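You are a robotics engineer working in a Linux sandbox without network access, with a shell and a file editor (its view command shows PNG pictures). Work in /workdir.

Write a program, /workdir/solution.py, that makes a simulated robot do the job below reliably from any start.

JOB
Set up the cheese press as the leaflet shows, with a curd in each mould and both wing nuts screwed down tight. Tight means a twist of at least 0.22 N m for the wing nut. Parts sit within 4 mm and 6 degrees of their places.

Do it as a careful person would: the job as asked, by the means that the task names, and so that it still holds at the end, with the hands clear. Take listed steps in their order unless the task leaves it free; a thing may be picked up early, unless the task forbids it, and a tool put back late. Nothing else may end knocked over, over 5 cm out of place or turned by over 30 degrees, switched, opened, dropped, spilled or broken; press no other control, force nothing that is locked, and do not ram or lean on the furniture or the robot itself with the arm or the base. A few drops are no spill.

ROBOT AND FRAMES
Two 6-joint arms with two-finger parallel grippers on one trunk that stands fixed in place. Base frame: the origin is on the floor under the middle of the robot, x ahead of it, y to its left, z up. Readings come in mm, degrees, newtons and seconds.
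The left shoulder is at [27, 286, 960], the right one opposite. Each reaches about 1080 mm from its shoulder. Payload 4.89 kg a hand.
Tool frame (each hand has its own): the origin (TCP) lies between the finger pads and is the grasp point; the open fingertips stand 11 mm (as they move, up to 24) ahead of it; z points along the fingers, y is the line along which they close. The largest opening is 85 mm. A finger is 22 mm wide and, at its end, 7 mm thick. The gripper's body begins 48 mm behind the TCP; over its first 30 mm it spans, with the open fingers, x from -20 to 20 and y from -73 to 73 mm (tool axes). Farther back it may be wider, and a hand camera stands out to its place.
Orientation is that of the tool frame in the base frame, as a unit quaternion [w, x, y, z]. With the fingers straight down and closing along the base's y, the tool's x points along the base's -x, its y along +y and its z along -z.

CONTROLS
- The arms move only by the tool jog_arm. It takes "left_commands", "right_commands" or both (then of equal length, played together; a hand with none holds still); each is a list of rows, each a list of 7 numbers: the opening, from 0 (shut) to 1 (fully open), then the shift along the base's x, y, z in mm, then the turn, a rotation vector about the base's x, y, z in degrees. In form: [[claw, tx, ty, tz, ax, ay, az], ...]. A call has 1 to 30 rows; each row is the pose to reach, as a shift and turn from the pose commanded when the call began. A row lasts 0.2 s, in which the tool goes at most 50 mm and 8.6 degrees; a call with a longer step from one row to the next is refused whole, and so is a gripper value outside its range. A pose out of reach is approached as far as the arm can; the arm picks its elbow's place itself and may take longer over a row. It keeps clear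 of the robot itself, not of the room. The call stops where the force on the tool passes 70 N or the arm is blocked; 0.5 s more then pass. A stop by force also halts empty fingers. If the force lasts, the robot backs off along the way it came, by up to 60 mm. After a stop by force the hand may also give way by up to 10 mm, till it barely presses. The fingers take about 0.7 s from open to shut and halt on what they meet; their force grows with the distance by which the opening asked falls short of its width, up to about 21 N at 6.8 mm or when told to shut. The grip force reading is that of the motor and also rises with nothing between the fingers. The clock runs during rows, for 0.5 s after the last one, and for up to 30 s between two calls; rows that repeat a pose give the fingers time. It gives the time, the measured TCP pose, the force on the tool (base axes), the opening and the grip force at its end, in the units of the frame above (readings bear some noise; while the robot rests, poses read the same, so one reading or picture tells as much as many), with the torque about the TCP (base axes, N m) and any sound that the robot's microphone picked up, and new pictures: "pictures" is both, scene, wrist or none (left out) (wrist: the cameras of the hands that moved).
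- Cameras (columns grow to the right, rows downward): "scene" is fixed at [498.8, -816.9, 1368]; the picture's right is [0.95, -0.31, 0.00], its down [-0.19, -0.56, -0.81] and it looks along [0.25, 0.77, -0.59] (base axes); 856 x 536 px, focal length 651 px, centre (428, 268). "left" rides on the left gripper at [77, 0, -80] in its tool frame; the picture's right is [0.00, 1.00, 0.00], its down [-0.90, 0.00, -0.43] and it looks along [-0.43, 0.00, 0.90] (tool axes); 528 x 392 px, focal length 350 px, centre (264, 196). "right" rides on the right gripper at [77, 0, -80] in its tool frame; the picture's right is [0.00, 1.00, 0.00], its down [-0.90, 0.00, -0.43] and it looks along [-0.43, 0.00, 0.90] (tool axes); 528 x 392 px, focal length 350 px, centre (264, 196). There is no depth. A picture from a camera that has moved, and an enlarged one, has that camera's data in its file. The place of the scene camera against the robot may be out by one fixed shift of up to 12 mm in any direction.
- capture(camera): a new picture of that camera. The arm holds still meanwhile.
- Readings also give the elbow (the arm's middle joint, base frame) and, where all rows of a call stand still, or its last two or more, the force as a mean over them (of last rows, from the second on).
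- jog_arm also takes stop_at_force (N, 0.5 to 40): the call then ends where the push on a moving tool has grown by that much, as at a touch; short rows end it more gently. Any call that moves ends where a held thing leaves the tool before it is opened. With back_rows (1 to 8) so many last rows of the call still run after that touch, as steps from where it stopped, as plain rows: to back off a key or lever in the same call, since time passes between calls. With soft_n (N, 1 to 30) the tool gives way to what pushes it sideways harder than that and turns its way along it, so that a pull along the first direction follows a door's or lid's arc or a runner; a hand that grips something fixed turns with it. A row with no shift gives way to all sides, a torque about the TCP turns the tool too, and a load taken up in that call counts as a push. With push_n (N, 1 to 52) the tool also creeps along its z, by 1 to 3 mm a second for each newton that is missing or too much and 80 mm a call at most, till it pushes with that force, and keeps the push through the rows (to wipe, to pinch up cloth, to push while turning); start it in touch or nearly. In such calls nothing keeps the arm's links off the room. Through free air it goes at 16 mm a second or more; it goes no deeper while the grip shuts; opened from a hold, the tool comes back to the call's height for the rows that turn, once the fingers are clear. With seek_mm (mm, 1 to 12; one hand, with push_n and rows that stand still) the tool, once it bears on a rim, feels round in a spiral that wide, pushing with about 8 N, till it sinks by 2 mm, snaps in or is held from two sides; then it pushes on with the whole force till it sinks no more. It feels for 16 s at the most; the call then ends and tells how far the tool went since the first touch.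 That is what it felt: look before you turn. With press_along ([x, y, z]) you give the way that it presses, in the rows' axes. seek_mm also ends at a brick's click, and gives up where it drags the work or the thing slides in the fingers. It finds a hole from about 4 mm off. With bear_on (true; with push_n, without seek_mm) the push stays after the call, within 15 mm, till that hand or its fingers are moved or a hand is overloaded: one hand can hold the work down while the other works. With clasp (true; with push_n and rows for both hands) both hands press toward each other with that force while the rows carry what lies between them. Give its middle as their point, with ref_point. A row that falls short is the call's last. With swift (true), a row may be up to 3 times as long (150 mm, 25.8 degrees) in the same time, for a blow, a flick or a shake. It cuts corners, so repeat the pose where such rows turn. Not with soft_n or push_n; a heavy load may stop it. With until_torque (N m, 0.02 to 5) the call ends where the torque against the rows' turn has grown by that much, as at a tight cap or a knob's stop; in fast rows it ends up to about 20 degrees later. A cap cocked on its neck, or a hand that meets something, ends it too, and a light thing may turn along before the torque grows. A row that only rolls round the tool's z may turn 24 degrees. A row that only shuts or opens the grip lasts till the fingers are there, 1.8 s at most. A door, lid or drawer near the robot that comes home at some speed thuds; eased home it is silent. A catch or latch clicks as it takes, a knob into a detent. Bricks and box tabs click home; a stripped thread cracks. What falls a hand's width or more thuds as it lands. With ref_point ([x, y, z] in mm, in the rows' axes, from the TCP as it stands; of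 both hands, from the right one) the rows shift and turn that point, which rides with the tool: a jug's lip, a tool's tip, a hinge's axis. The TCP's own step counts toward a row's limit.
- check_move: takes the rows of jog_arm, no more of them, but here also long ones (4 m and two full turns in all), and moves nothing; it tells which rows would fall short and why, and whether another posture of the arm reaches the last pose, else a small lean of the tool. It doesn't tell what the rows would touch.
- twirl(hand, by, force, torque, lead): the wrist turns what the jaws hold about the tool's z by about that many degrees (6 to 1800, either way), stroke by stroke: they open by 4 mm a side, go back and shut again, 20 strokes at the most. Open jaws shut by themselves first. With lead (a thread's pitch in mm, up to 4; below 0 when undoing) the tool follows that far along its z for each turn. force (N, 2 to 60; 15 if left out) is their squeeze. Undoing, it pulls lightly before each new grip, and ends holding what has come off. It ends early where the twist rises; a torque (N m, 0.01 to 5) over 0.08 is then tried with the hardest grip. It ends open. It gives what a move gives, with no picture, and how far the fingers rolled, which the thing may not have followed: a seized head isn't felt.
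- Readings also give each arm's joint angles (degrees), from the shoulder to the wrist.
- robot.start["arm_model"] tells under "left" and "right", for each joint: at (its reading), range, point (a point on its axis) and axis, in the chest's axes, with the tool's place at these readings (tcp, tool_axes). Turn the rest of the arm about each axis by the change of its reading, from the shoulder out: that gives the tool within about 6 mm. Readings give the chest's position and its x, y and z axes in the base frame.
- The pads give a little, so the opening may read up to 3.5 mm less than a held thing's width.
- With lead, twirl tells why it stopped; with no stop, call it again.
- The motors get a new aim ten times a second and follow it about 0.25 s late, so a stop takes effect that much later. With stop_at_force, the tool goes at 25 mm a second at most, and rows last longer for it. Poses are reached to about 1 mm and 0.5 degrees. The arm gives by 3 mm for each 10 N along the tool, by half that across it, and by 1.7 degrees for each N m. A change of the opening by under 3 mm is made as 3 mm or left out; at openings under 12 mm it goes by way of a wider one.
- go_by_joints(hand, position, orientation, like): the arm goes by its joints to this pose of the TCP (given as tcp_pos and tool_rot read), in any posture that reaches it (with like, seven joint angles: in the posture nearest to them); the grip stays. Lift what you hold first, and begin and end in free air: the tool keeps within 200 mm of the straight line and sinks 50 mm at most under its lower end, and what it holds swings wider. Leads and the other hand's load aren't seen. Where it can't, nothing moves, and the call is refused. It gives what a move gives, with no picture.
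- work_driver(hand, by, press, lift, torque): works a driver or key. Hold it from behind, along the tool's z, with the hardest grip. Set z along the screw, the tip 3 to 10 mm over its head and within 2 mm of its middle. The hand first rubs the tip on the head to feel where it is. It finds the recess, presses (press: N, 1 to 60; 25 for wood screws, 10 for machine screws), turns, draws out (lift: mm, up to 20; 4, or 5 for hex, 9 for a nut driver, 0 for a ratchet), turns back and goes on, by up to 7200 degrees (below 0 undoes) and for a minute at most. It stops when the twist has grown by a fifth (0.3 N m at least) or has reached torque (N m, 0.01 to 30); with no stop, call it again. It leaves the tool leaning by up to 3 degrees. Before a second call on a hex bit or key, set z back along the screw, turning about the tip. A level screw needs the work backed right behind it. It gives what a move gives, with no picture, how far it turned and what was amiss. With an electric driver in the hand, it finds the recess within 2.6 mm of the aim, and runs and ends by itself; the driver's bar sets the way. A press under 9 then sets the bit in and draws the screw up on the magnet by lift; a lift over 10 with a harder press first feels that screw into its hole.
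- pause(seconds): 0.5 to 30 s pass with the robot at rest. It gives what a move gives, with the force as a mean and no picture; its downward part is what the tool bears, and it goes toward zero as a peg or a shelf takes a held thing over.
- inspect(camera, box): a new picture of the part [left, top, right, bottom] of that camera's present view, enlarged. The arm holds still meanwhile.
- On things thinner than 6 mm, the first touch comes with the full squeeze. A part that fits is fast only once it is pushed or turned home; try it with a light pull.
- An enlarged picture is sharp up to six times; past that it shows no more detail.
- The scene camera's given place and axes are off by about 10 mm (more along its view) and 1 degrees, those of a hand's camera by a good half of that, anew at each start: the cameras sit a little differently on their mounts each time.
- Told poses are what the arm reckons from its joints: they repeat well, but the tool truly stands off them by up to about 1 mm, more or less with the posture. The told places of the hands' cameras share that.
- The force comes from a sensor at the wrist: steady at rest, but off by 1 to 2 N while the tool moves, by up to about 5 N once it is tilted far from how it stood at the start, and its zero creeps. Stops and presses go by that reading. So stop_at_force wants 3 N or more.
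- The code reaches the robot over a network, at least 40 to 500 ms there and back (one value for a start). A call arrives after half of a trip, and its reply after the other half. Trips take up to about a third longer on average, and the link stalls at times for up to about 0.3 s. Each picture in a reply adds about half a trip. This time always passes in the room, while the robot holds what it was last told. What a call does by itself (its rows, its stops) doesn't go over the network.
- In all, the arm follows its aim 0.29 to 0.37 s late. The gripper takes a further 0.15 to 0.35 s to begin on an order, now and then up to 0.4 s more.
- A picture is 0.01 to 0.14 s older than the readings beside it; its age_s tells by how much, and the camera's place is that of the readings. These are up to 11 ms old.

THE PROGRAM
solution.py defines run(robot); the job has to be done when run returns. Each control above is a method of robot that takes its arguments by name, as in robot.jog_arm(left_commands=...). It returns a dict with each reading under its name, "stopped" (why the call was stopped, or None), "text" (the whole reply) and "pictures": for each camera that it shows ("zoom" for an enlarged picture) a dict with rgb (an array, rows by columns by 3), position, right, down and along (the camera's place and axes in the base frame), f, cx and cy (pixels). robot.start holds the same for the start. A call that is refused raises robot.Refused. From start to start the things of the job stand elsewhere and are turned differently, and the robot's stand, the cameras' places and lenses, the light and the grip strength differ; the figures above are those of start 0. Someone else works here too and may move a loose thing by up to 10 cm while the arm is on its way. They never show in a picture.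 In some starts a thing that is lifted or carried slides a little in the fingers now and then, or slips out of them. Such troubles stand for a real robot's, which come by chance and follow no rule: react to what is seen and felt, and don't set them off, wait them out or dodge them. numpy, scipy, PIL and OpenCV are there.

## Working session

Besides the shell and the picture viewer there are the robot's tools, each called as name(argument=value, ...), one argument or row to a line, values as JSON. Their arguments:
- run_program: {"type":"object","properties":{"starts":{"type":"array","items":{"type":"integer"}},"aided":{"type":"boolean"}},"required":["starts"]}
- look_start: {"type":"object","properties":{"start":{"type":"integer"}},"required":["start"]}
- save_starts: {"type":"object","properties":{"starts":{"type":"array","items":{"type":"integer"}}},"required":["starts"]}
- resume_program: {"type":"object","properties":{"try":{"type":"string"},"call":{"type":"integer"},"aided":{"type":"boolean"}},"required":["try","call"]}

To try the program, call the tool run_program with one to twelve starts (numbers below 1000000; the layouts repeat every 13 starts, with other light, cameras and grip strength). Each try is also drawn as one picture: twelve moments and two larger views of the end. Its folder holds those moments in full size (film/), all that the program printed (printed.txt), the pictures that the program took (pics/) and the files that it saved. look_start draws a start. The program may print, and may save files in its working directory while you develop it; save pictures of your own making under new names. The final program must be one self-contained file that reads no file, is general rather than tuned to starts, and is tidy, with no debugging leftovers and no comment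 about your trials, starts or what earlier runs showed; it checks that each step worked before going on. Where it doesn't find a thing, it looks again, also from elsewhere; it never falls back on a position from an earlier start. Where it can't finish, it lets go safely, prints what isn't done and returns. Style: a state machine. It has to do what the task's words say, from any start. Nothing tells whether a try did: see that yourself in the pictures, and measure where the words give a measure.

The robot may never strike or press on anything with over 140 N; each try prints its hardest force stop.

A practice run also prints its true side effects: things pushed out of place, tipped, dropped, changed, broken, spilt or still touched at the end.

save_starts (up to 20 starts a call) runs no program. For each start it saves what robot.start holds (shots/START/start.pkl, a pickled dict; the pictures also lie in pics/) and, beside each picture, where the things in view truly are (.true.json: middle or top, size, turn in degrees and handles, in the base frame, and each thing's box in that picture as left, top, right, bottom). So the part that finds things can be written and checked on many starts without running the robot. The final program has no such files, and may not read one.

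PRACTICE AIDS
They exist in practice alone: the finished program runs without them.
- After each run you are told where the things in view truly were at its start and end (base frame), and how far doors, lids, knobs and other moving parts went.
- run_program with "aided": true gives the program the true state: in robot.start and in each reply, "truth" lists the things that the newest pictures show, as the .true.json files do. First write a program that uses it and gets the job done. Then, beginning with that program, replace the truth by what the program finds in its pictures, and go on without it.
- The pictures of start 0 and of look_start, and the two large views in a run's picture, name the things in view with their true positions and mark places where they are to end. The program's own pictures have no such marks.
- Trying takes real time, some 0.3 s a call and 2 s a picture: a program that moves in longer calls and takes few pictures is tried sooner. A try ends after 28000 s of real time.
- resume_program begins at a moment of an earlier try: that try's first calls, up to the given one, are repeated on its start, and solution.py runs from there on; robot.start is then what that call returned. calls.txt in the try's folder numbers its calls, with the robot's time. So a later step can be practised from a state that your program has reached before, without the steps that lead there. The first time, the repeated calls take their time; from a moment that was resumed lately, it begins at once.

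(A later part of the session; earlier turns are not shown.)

```bash
cd /workdir/dev; wc -l *.py; cat build.sh; cat h_job.py
```

```text
   161 a_geom.py
   336 b_shape.py
    31 base0.py
   110 c_kind.py
   267 d_view.py
     8 dv.py
   223 e_scene.py
   266 f_plan.py
    94 g_arm.py
   615 h_job.py
    13 mont.py
    21 p1.py
    26 t1.py
    52 t2.py
    29 t3.py
    35 t4.py
    22 t5.py
    28 t6.py
    12 t7.py
    35 t8.py
   145 x_dbg.py
    35 x_id.py
   116 x_id_old.py
    46 x_rec.py
  2726 total
#!/bin/bash
# build.sh [final | "opt dict" [run call]]
cd /workdir/dev
cat a_geom.py b_shape.py c_kind.py d_view.py e_scene.py f_plan.py g_arm.py h_job.py > ../solution.py
if [ "$1" != final ]; then cat x_dbg.py >> ../solution.py; echo "OPT=dict($1)" >> ../solution.py
 if [ -n "$2" ]; then echo "RESUME=('$2',$3)" >> ../solution.py; else echo "RESUME=None" >> ../solution.py; fi; fi


# ---------------------------------------------------------------- the job

LIKELY_HEIGHT = 742.0
BAR_TOP, PITCH, SNUG, TIGHT = 174.0, 1.25, 0.12, 0.35
WING_OPENING, FORK_OPENING, FORK_PLAY = WING_SPAN + 14, 22.0, 25.0
MOST_ROLL, MOST_STROKES, HOLDING_FORCE = 155.0, 100, 20.0
# Where a part that sticks on its way in is tried next: along and across the camera's view.
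PECKS = ((0, 0), (1.3, 0), (-1.3, 0), (0, 1.3), (0, -1.3), (2.6, 0), (-2.6, 0))


class Seat:
    """A place in the press: its kind of part, x and height on the base, and how far the part sinks past the rim."""

    def __init__(self, kind, x, z, depth, most_lean):
        self.kind, self.x, self.z, self.depth, self.most_lean = kind, x, z, depth, most_lean
        self.on_post, self.thing, self.snug, self.tight = z + depth == POST_TOP, None, False, False


def seats_in_order():
    pockets, posts = (-POCKET_X, POCKET_X), (-POST_X, POST_X)
    return ([Seat(PAN, 0, 28, 5, 42)] + [Seat(MOULD, x, 32, 13, 22) for x in pockets]
            + [Seat(CURD, x, 32, 58, 22) for x in pockets] + [Seat(FOLLOWER, x, 80, 10, 32) for x in pockets]
            + [Seat(WOODEN_BAR, 0, 118, 76, 15)] + [Seat(SPRING, x, 132, 62, 22) for x in posts]
            + [Seat(RED_BAR, 0, 162, 32, 15)] + [Seat(NUT, x, 182, 12, 22) for x in posts])


class Job:
    """The state machine. Each state is a method that returns the next one."""

    def __init__(self, robot):
        self.robot, self.arms = robot, [Arm(robot, "left"), Arm(robot, "right")]
        self.scene, self.seats = None, seats_in_order()
        self.thing = self.seat = self.site = self.grasp = self.last_seen = self.worker = self.holder = None
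        self.arm, self.views, self.failed = self.arms[0], [], []
        self.handlings = self.troubles = self.reviews = self.mishaps = self.strokes = 0

    def run(self):
        state = self.survey
        while state:
            try:
                state = state()
            except (Trouble, self.robot.Refused) as trouble:
                print("Trouble:", trouble)
                self.troubles += 1
                state = self.recover if self.troubles < 25 else self.finish if self.troubles < 28 else self.report

    @property
    def base(self):
        return self.scene.all(BASE)[0]

    def placed(self):
        return [seat.thing for seat in self.seats if seat.thing]

    def loose(self, *kinds):
        return [thing for thing in self.scene.things if thing.kind in kinds and thing not in self.placed()]

    def nearest_arm(self, things):
        middle = np.mean([thing.middle for thing in things], axis=0)
        return min(self.arms, key=lambda arm: np.linalg.norm(middle - arm.kinematics.root))

    # -------------------------------------------------------------- moving and looking

    def park(self, arm):
        if not arm.parked:
            arm.follow(route(self.scene, arm, arm.home, swept_hand(arm.width), step=45))

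    def travel(self, arm, goal, opening=FULL_OPENING):
        """Takes a hand to a pose, with what it holds, after the other one has got out of the way."""
        if not self.holder:
            self.park(self.arms[arm is self.arms[0]])
        self.arm = arm
        if self.grasp:
            balls = np.vstack([hand_balls(self.grasp.width), self.thing.kind.balls(self.grasp.held)])
            arm.follow(route(self.scene, arm, goal, balls, [self.thing], 25))
        else:
            arm.asked = opening
            arm.follow(route(self.scene, arm, goal, swept_hand(max(opening, arm.width)), step=45))

    def overview(self, arm, target, yaw, lean=0.0):
        """A picture of the target from high above, the hand leaning outward as far as its reach demands."""
        outward = np.cross(unit((target - arm.kinematics.root) * (1, 1, 0)), Z)
        tools = hand_pose((0, 0, 0), yaw, np.arange(lean, 45, 3)[:, None] * outward)
        cameras = tools @ MOUNT
        tools = shifted(tools, target - cameras[:, :3, 3] - 400 * cameras[:, :3, 2])
        tools[:, 2, 3] = np.maximum(tools[:, 2, 3], target[2] + 270)
        goal = tools[np.argmax(np.minimum(arm.kinematics.spare(tools), 10))]
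        if self.scene:
            self.travel(arm, goal)
        else:
            arm.move(goal, 45)
        return arm.look()

    def sweep(self, turn_by=0.0):
        """Pictures of the whole board and what is round it."""
        views = []
        for arm in sorted(self.arms, key=lambda arm: arm.parked):
            for x, y, yaw, lean in ((270, -40, 0, 0), (290, 60, -80, 10), (40, 90, -85, 15), (20, -30, 0, 0),
                                    (60, 20, 65, 10), (270, 50, 80, 10)):
                target = apply(self.scene.board.place, (-arm.sign * x, y, BOARD_THICKNESS))
                views.append(self.overview(arm, target, arm.sign * yaw + turn_by, lean))
        return views

    def close_look(self, thing, unlike=(), border=20.0):
        """An enlarged picture of a thing by the better placed camera, from another side than the views in unlike."""
        sights = [view.place[:3, 2] for view in unlike]
        options = [(*viewpoint(self.scene, arm, thing.middle, 270, sights), arm) for arm in self.arms]
        near = self.nearest_arm([thing])
        cost, tool, arm = min(options, key=lambda o: o[0] + 2 * (o[2] is not near) + 1.5 * o[2].parked)
        if not np.isfinite(cost):
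            raise Trouble(f"no view of the {thing.kind.name}")
        self.travel(arm, tool)
        return arm.zoom(apply(thing.place, thing.kind.hull), border)

    def move_press(self, place):
        """Notes that the base stands at place, and with it all that is fitted."""
        change = place @ inverse(self.base.place)
        for thing in [self.base] + self.placed():
            thing.place = change @ thing.place

    def find_missing(self, views):
        for kind in PARTS:
            for margin in (0, 130) if kind is WOODEN_BAR else (130,):
                wanted = kind.count - len(self.scene.all(kind))
                for thing in self.scene.search(kind, views, wanted, margin) if wanted else ():
                    self.scene.set_top_outward(thing)

    # -------------------------------------------------------------- states: finding and choosing

    def survey(self):
        """Finds the board and the base, calibrates the hand cameras, and finds the parts."""
        self.scene, views = None, []
        for arm in self.arms:
            target = np.array([790, arm.sign * 260, LIKELY_HEIGHT])
            own = [self.overview(arm, target, arm.sign * yaw + 10 * self.troubles) for yaw in (-30, 30)]
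            arm.camera.balance(own)
            views += own
            if arm is self.arms[0]:
                arm.move(arm.home, 45)
        board = rough_board(views, LIKELY_HEIGHT)
        if board is None:
            raise Trouble("the board is not in sight")
        self.scene = Scene(board)
        views += self.sweep()
        for arm in self.arms:
            own = [view for view in views if view.camera is arm.camera]
            arm.camera.balance(own)
            calibrate_on_fingers(arm.camera, own)
        self.scene.board.place = rough_board(views, LIKELY_HEIGHT)
        if not self.scene.settle(views):
            raise Trouble("the base is not in sight")
        self.find_missing(views)
        return self.choose

    def review(self):
        """Looks everything over again, each time from elsewhere, and with care where a thing was last seen."""
        self.reviews += 1
        views = self.sweep((0, 25, -25)[self.reviews % 3])
        if self.last_seen:
            arm, spot = self.nearest_arm([self.last_seen]), np.r_[self.last_seen.middle[:2], LIKELY_HEIGHT]
            views += [self.overview(arm, spot, heading(spot - arm.kinematics.root) + yaw) for yaw in (-75, 0, 75)]
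        places = [self.base.place] + [thing.place for thing in Scene(self.scene.board.place).search(BASE, views, 1, 60)]
        fits = []
        for place in places:
            self.move_press(max(place @ BASE.spins, key=lambda spun: spun[:3, 0] @ places[0][:3, 0]))
            fits.append(self.scene.refit(self.base, views, (6, 6, 0.3, 0.02, 0.02, 4)))
        self.move_press(max(fits, key=lambda base: base.support).place)
        self.scene.things = [thing for thing in self.scene.things if thing not in self.loose(*PARTS)]
        self.find_missing(views)
        return self.choose

    def choose(self):
        """Picks the next thing to move: the base and what is in its way, then the parts in the leaflet's order."""
        self.thing = self.seat = self.site = None
        self.mishaps = 0
        empty = [seat for seat in self.seats if not seat.thing]
        if not empty:
            return self.hold_base
        if any(len(self.scene.all(kind)) < kind.count for kind in PARTS) and self.reviews < 2:
            return self.review
        if self.handlings > 45 or not self.loose(empty[0].kind):
            return self.review if self.reviews < 10 and self.handlings <= 45 else self.finish
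        if len(empty) == len(self.seats):
            self.thing = self.plan_site()
        if not self.thing:
            candidates = self.loose(empty[0].kind)
            self.thing = min(candidates, key=lambda t: tilt(t.place) + np.linalg.norm(t.middle - self.base.middle) / 10)
            root = self.nearest_arm(candidates).kinematics.root
            self.seat = max((seat for seat in empty if seat.kind is empty[0].kind),
                            key=lambda seat: np.linalg.norm(apply(self.base.place, (seat.x, 0, 0)) - root))
        return self.locate

    def plan_site(self):
        """Chooses where the base is to stand. Returns what has to be moved for that, or None."""
        loose = self.loose(*PARTS)
        post_arm, pocket_arm = (self.nearest_arm(self.scene.all(kind) or loose) for kind in (NUT, MOULD))
        places, costs = base_sites(self.scene, post_arm, pocket_arm)
        if np.isfinite(costs[0]):
            return None
        places, costs = places[np.isfinite(costs)], costs[np.isfinite(costs)]
        gaps = np.array([gaps_to_base(places, thing.kind.balls(thing.place)[:, :3]) for thing in loose])
        costs += np.sum(np.maximum(45 - gaps, 0) / 15 + 20 * (gaps < 10), axis=0)
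        costs += 100 * (gaps_to_base(places, apply(self.scene.board.place, BOARD.surface)) < 10)
        best = np.argmin(costs)
        self.site = places[best]
        return loose[np.argmin(gaps[:, best])] if gaps[:, best].min() < 10 else self.base

    def locate(self):
        """Takes a close look at the thing, and a second one if it doesn't stand level."""
        self.views = [self.close_look(self.thing)]
        if tilt(self.thing.place) > 1:
            self.views.append(self.close_look(self.thing, self.views))
        if not self.scene.measure(self.thing, self.views):
            return self.lose_track
        self.scene.level(self.thing)
        return self.take

    def lose_track(self):
        print(f"The {self.thing.kind.name} is not where it was.")
        self.last_seen = self.thing
        return self.review if self.reviews < 12 else self.finish

    # -------------------------------------------------------------- states: taking and setting down

    def goal(self, seat):
        """Where a part belongs, and the part that it sits in, if any, each as last seen."""
        host = {MOULD: PAN, CURD: MOULD, FOLLOWER: MOULD}.get(seat.kind)
        goal = self.base.place @ pose(position=(seat.x, 0, seat.z))
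        for other in self.seats:
            if other.kind is host and other.x in (0, seat.x):
                offset = other.thing.place[:3, 3] - apply(self.base.place, (other.x, 0, 0))
                return shifted(goal, offset * (1, 1, 0)), other.thing
        return goal, None

    def rim(self, seat):
        return self.base.place[2, 3] + seat.z + seat.depth

    def final_placing(self, grasp):
        """Cost and tool pose for putting the thing straight where it belongs."""
        kind, seat = self.thing.kind, self.seat
        if kind is BASE:
            return best_placing(self.scene, grasp, self.thing, self.site @ kind.spins, most_lean=20)
        if not seat:
            return np.inf, None
        spins = MOULD.spins if kind is NUT else kind.spins
        floor = self.rim(seat) + 2.5 if kind is CURD else -np.inf
        return best_placing(self.scene, grasp, self.thing, self.goal(seat)[0] @ spins, 0.0, seat.depth + 15, floor,
                            seat.most_lean)

    def spots(self, arms):
        reserved = [] if self.site is None else Thing(BASE, self.site).solids()
        return free_spots(self.scene, arms, self.thing, reserved)

    def plan_grasp(self):
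        """The best grasp that takes the thing to its place or, failing that, to a better one on the board."""
        options = [grasp for arm in self.arms for grasp in grasps(self.scene, arm, self.thing)]
        for grasp in options:
            grasp.cost += 1.5 * grasp.arm.parked + 1.5 * self.failed.count((self.thing.kind, grasp.family))
        options.sort(key=lambda grasp: grasp.cost)
        spots = {arm: self.spots([arm]) for arm in self.arms}
        for placing in (self.final_placing, lambda g: best_setting_down(self.scene, g, self.thing, spots[g.arm])):
            best, least = None, np.inf
            for grasp in options:
                cost, grasp.release = placing(grasp) if grasp.cost < least else (np.inf, None)
                if grasp.cost + cost < least:
                    best, least = grasp, grasp.cost + cost
            if best:
                return best
        raise Trouble(f"no way to take the {self.thing.kind.name}")

    def take(self):
        """Grips the thing, after a last look at it, and lifts it."""
        self.handlings += 1
        thing, grasp = self.thing, self.plan_grasp()
        arm, before = grasp.arm, Thing(thing.kind, thing.place)
        self.travel(arm, backed(grasp.tool, BACK_OFF), grasp.opening)
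        view = arm.zoom(apply(thing.place, thing.kind.hull))
        now = self.scene.refit(thing, [view])
        if now.score < 0.35:
            return self.lose_track
        if np.linalg.norm(now.middle - before.middle) > 4:
            thing.place = now.place
            return self.locate
< truncated lines 317-350 >
...advance + 0.9 - tool[2, 3], -1.5, 1.5) * Z)
            arm.move(shifted(tool, -0.4 * Z), 2)
        arm.set_fingers(grasp.width - 2.5 if self.thing.kind is CURD else 0)
        grasp.held = grasp.as_taken = shifted(grasp.held, (inverse(arm.tool) @ tool)[:3, 3] * (1, 0, 1))
        return -4.5 < arm.width - grasp.width < 3

    def look_at_held(self, also=np.zeros((0, 3))):
        """Finds how the thing sits in the fingers; it may have slid or turned. Returns the picture."""
        grasp, kind = self.grasp, self.thing.kind
        if not grasp.holds:
            raise Trouble(f"the {kind.name} has left the fingers")
        view = self.arm.zoom(np.vstack([apply(self.arm.tool @ grasp.held, kind.hull), also]), 15)
        still, slid = fits_in_hand(kind, view, grasp.as_taken, grasp.width)
        best = slid if slid.support > still.support + 0.12 else still
        if best.support < 0.35:
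            raise Trouble(f"the {kind.name} doesn't show in the fingers")
        grasp.held, self.thing.place = inverse(view.tool) @ best.place, best.place
        if best is slid:
            grasp.as_taken = grasp.held
        return view

    def carry(self):
        """Sees how the thing is held, and takes it to its place if it can go there."""
        self.look_at_held()
        cost, tool = self.final_placing(self.grasp)
        if not np.isfinite(cost):
            return self.set_aside
        if self.thing.kind is BASE:
            return self.set_down(tool)
        self.travel(self.arm, shifted(tool, (self.look_height() - (tool @ self.grasp.held)[2, 3]) * Z))
        return self.fit_in

    def set_aside(self):
        """Puts the thing on a free spot of the board, from where it can be taken in a better way."""
        user = self.nearest_arm([self.base] + self.loose(self.thing.kind))
        spots = self.spots([self.arm, user]) or self.spots([self.arm])
        cost, tool = best_setting_down(self.scene, self.grasp, self.thing, spots)
        if not np.isfinite(cost):
            raise Trouble(f"no place to put the {self.thing.kind.name}")
        return self.set_down(tool)

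    def set_down(self, tool):
        self.travel(self.arm, shifted(tool, 20 * Z))
        self.look_at_held()
        self.lower_and_let_go()
        self.scene.level(self.thing, 40)
        return self.check_set_down

    def lower_and_let_go(self):
        thing, arm = self.thing, self.arm
        gap = self.scene.gap(thing.kind, arm.tool @ self.grasp.held, leave_out=thing)[0]
        arm.feel(shifted(arm.tool, -(gap + 8) * Z), 6 if thing.kind is BASE else 3, 12)
        self.let_go()

    def let_go(self):
        self.thing.place = self.arm.tool @ self.grasp.held
        self.arm.set_fingers(self.grasp.opening)
        self.grasp = None
        self.arm.move(backed(self.arm.tool, BACK_OFF))

    def check_set_down(self):
        """Sees where the thing has come to stand."""
        thing = self.thing
        views = [self.close_look(thing)]
        if thing.kind is BASE:
            views.append(self.close_look(thing, views))
        if not self.scene.measure(thing, views):
            return self.lose_track
        return self.review if self.mishaps else self.choose

    # -------------------------------------------------------------- states: fitting a part

    def look_height(self):
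        """The height of the held part's foot from which the camera sees past it to its seat."""
        return self.rim(self.seat) + (26 if self.seat.on_post and not self.seat.kind.bar else 8)

    def aim(self):
        """Measures the press, the held part and its seat. Returns the pose that the part is to get."""
        seat, arm, thing = self.seat, self.arm, self.thing
        thing.place = arm.tool @ self.grasp.held
        base = self.scene.refit(self.base, [arm.look()], (4, 4, 0.05, 0.02, 0.02, 2))
        if base.support > 0.5:
            self.move_press(base.place)
        goal, host = self.goal(seat)
        if seat.on_post:
            posts = [self.base.place @ pose(position=(x, 0, 0)) for x in ((seat.x,) if seat.x else (-POST_X, POST_X))]
            post = Thing(POST, min(posts, key=lambda place: apart(place, arm.tool @ MOUNT)))
            view = self.look_at_held(apply(post.place, POST.hull))
            found = fit(POST.shape, post.place, [view], (1, 1, 0.4, 0.02, 0.02, 0.02), CLOSE_REACHES, self.scene.solids([self.base]))
            seen = found.support > 0.5 and found.count > 15
            goal = shifted(goal, (found.place[:3, 3] - post.place[:3, 3]) * (seen, seen, 0))
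        else:
            view = self.look_at_held(apply(goal, MOULD.hull))
            seen = host and self.scene.measure(host, [view], (1.5, 1.5, 0.05, 0.02, 0.02, 1), 3)
            goal = self.goal(seat)[0]
        if not seen and base.support <= 0.5:
            raise Trouble("the press is not where it was")
        upright = turn(shortest_turn(thing.place[:3, 2], Z)) @ thing.place[:3, :3]
        if seat.kind.round or seat.kind is NUT:
            return pose(upright, goal[:3, 3])
        return max(goal @ seat.kind.spins, key=lambda place: place[:3, 0] @ upright[:, 0])

    def line_up(self):
        """Brings the part upright over its seat. Returns the tool pose that seats it."""
        seat, grasp, arm = self.seat, self.grasp, self.arm
        for _ in range(3):
            tool = self.aim() @ inverse(grasp.held)
            over = shifted(tool, (self.look_height() - self.rim(seat) + seat.depth) * Z)
            if arm.miss(over) < 7:
                break
            others = self.scene.obstacles([self.thing] + self.placed())
            if not np.isfinite(rate(arm, tool[None], [over[None]], grasp.balls - (0, 0, 0, 3), others)[0]):
                raise Trouble(f"the {seat.kind.name} can't go in as it is held")
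            arm.move(over, 5)
        return tool

    def fit_in(self):
        """Lowers the part until it rests in its seat, and lets go. A curd is let down the last stretch."""
        seat, grasp, arm = self.seat, self.grasp, self.arm
        for along, across in PECKS:
            start = arm.tool
            tool = shifted(self.line_up(), along * unit(np.cross(arm.tool[:3, 1], Z)))
            if seat.kind.bar:
                tool = turned_about(tool, np.degrees(across / (2 * POST_X)) * Z, apply(tool, MOUNT[:3, 3]))
            else:
                tool = shifted(tool, across * tool[:3, 1])
            arm.move(shifted(tool, (seat.depth + 5) * Z), 6)
            if seat.kind is CURD:
                short = self.rim(seat) + 2.5 - apply(tool, grasp.balls[:, :3])[:, 2].min()
                left, enough = arm.feel(shifted(tool, max(short, 0) * Z), 5), 15
            else:
                left, enough = arm.feel(shifted(tool, -3 * Z), 5, 6), 3 + min(0.45 * seat.depth, 4)
            if not grasp.holds or (left or 0) < enough:
                place = tool @ grasp.held
                self.let_go()
                self.thing.place = place
                return self.check_fitted
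            print(f"The {seat.kind.name} stuck {left - 3:.1f} mm over its seat.")
            arm.move(shifted(arm.tool, (start[2, 3] - arm.tool[2, 3]) * Z), 6)
        raise Trouble(f"the {seat.kind.name} does not go in")

    def check_fitted(self):
        """Looks whether the part sits where it belongs; if that is in doubt, also from two other sides."""
        thing, seat = self.thing, self.seat
        goal = self.goal(seat)[0]
        views = [self.arm.zoom(apply(thing.place, thing.kind.hull))]
        seen = self.scene.refit(thing, views, (2, 2, 0.7, 0.7, 0.7, 3), 3)
        if seen.support < 0.6 or np.linalg.norm(seen.place[:3, 3] - goal[:3, 3]) > 3.5 or tilt(seen.place) > 3:
            views = [self.close_look(thing)]
            views.append(self.close_look(thing, views))
            seen = self.scene.refit(thing, views, (6, 6, 6, 8, 8, 8))
            if seen.score < LEAST_SCORE:
                return self.lose_track
            thing.place = seen.place
            if apart(seen.place, goal) > 4 or abs(seen.place[2, 3] - goal[2, 3]) > 3.5 or tilt(seen.place) > 6:
                print(f"The {thing.kind.name} does not sit right.")
                return self.choose
        upright = turn(shortest_turn(seen.place[:3, 2], Z)) @ seen.place[:3, :3]
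        thing.place = pose(upright, np.r_[seen.place[:2, 3], goal[2, 3]])
        seat.thing, self.last_seen = thing, None
        return self.choose

    # -------------------------------------------------------------- states: the wing nuts

    def nut_seats(self):
        return [seat for seat in self.seats if seat.kind is NUT]

    def hold_base(self):
        """One hand presses the base onto the board, or it would turn with the nuts that the other hand screws down."""
        tops = np.array([seat.thing.middle + 30 * Z for seat in self.nut_seats()])
        self.worker = max(self.arms, key=lambda arm: arm.kinematics.spare(arm.facing(tops)).min())
        arm = self.arms[self.worker is self.arms[0]]
        tool = pressing_pose(self.scene, arm, room_for_turning(self.worker, tops))
        if tool is not None:
            self.travel(arm, backed(tool, BACK_OFF), 0)
            base = self.scene.refit(self.base, [arm.look()], (4, 4, 0.05, 0.02, 0.02, 2))
            if base.support < 0.4 or apart(base.place, self.base.place) > 5:
                raise Trouble("the press is not where it was")
            arm.move(tool)
            if arm.feel(shifted(tool, -12 * Z), 4, 12) is None:
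                raise Trouble("the fingers do not meet the base")
            self.holder = arm
            arm.play(np.array([arm.tool] * 8), push_n=HOLDING_FORCE, press_along=[0, 0, -1], bear_on=True)
        return self.choose_nut

    def release_base(self):
        arm, self.holder = self.holder, None
        if arm:
            arm.move(shifted(backed(arm.tool, 20), 10 * Z), 6)

    def choose_nut(self):
        """Picks the higher of the nuts that are not tight; they go down in turns, so that the bars stay level."""
        slack = [seat for seat in self.nut_seats() if not seat.tight]
        if not slack or self.strokes > MOST_STROKES:
            return self.finish
        self.seat = max(slack, key=lambda seat: seat.thing.place[2, 3])
        self.thing = self.seat.thing
        return self.reach_nut

    def fork(self):
        """The tool pose, with the wrist wound back, in which the fingers stand beside the hub and behind the wings."""
        place = self.thing.place
        tools = hand_pose(apply(place, (0, 0, 5 + pad_tip(FORK_OPENING))), heading(place[:3, 0]) + np.array([-15, 165]))
        rolls = self.worker.kinematics.solve(tools)[1]
        return tools[np.argmin(np.where(rolls > -MOST_ROLL, rolls, np.inf))]

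    def look_at_nut(self, slack, spread):
        """Corrects the place of the nut on its post."""
        nut = self.thing
        if not self.scene.measure(nut, [self.worker.zoom(apply(nut.place, NUT.hull))], (*slack, 0.05, 0.05, 10), spread):
            raise Trouble("the wing nut is not where it was")

    def reach_nut(self):
        """Brings the open fingers down round the wings."""
        arm = self.worker
        self.travel(arm, shifted(self.fork(), 30 * Z), WING_OPENING)
        self.look_at_nut((1, 1, 0.5), 4)
        arm.move(shifted(self.fork(), 20 * Z))
        if (arm.feel(self.fork(), 5) or 0) > 2.5:
            raise Trouble("the fingers do not get round the wing nut")
        return self.turn_nut

    def turn_nut(self):
        """One stroke of up to half a turn: fast while the nut runs freely, slowly up to the full twist near the bar."""
        arm, seat, nut = self.worker, self.seat, self.thing
        other, = [other for other in self.nut_seats() if other is not seat]
        bar_top = self.base.place[2, 3] + BAR_TOP
        self.strokes += 1
        seat.snug |= nut.place[2, 3] < bar_top + 0.8
        rate, twist = (4, TIGHT) if seat.snug else (15, SNUG)
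        start = arm.wrist_roll()
        angle = min(180 + FORK_PLAY, MOST_ROLL - start, 30 * rate)
        arm.set_fingers(FORK_OPENING)
        resists = "torque" in (arm.roll(angle, rate, PITCH * angle / 360, until_torque=twist) or "")
        turned = max(arm.wrist_roll() - start - FORK_PLAY, 0)
        nut.place = flat_pose(*nut.place[:2, 3], nut.place[2, 3] - PITCH * turned / 360, heading(nut.place[:3, 0]) - turned)
        seat.tight, seat.snug = resists and seat.snug, resists or seat.snug
        other.tight &= turned < 20
        arm.set_fingers(WING_OPENING)
        ahead = nut.place[2, 3] < min(bar_top + 0.8, other.thing.place[2, 3] - 0.3) and not other.tight
        if seat.tight or ahead or self.strokes > MOST_STROKES:
            arm.move(shifted(arm.tool, 30 * Z))
            return self.choose_nut
        return self.wind_back

    def wind_back(self):
        """Turns the open hand back for the next stroke."""
        arm = self.worker
        arm.roll(arm.wrist_roll(self.fork()) - arm.wrist_roll(), 23)
        self.look_at_nut((0.2, 0.2, 0.15), 1)
        if arm.miss(self.fork()) > 2:
            arm.move(self.fork())
        return self.turn_nut

    # -------------------------------------------------------------- states: mishaps and the end

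    def recover(self):
        """Gets the hand free, puts down what it still holds, and has everything looked over."""
        arm = self.arm
        self.mishaps += 1
        self.release_base()
        if not self.scene or not self.scene.all(BASE):
            for arm in self.arms:
                arm.move(arm.home, 45)
            return self.survey
        if self.grasp and self.grasp.holds:
            if self.mishaps < 3:
                arm.move(shifted(arm.tool, 10 * Z), 5)
                return self.set_aside
            self.lower_and_let_go()
        elif self.grasp:
            self.let_go()
            if self.seat and apart(self.thing.place, self.goal(self.seat)[0]) < 25:
                self.thing.place = shifted(self.thing.place, self.goal(self.seat)[0][:3, 3] - self.thing.place[:3, 3])
                return self.check_fitted
        elif arm.tool[2, 3] < self.scene.table + 260:
            arm.set_fingers(max(arm.width, arm.asked, WING_OPENING * (self.strokes > 0)))
            arm.move(backed(arm.tool, BACK_OFF))
        self.last_seen = self.thing
        return self.review

    def finish(self):
        """Leaves the hands empty and clear."""
        self.release_base()
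        if self.grasp:
            self.lower_and_let_go()
        for arm in sorted(self.arms, key=lambda arm: arm is not self.arm) if self.scene else ():
            self.park(arm)
        return self.report

    def report(self):
        undone = [f"a {seat.kind.name} is not fitted" for seat in self.seats if not seat.thing]
        undone += ["a wing nut is not tight" for seat in self.seats if seat.kind is NUT and not seat.tight]
        print("Not done: " + "; ".join(undone) + "." if undone else "The press is set up and both wing nuts are tight.")


def run(robot):
    Job(robot).run()
```

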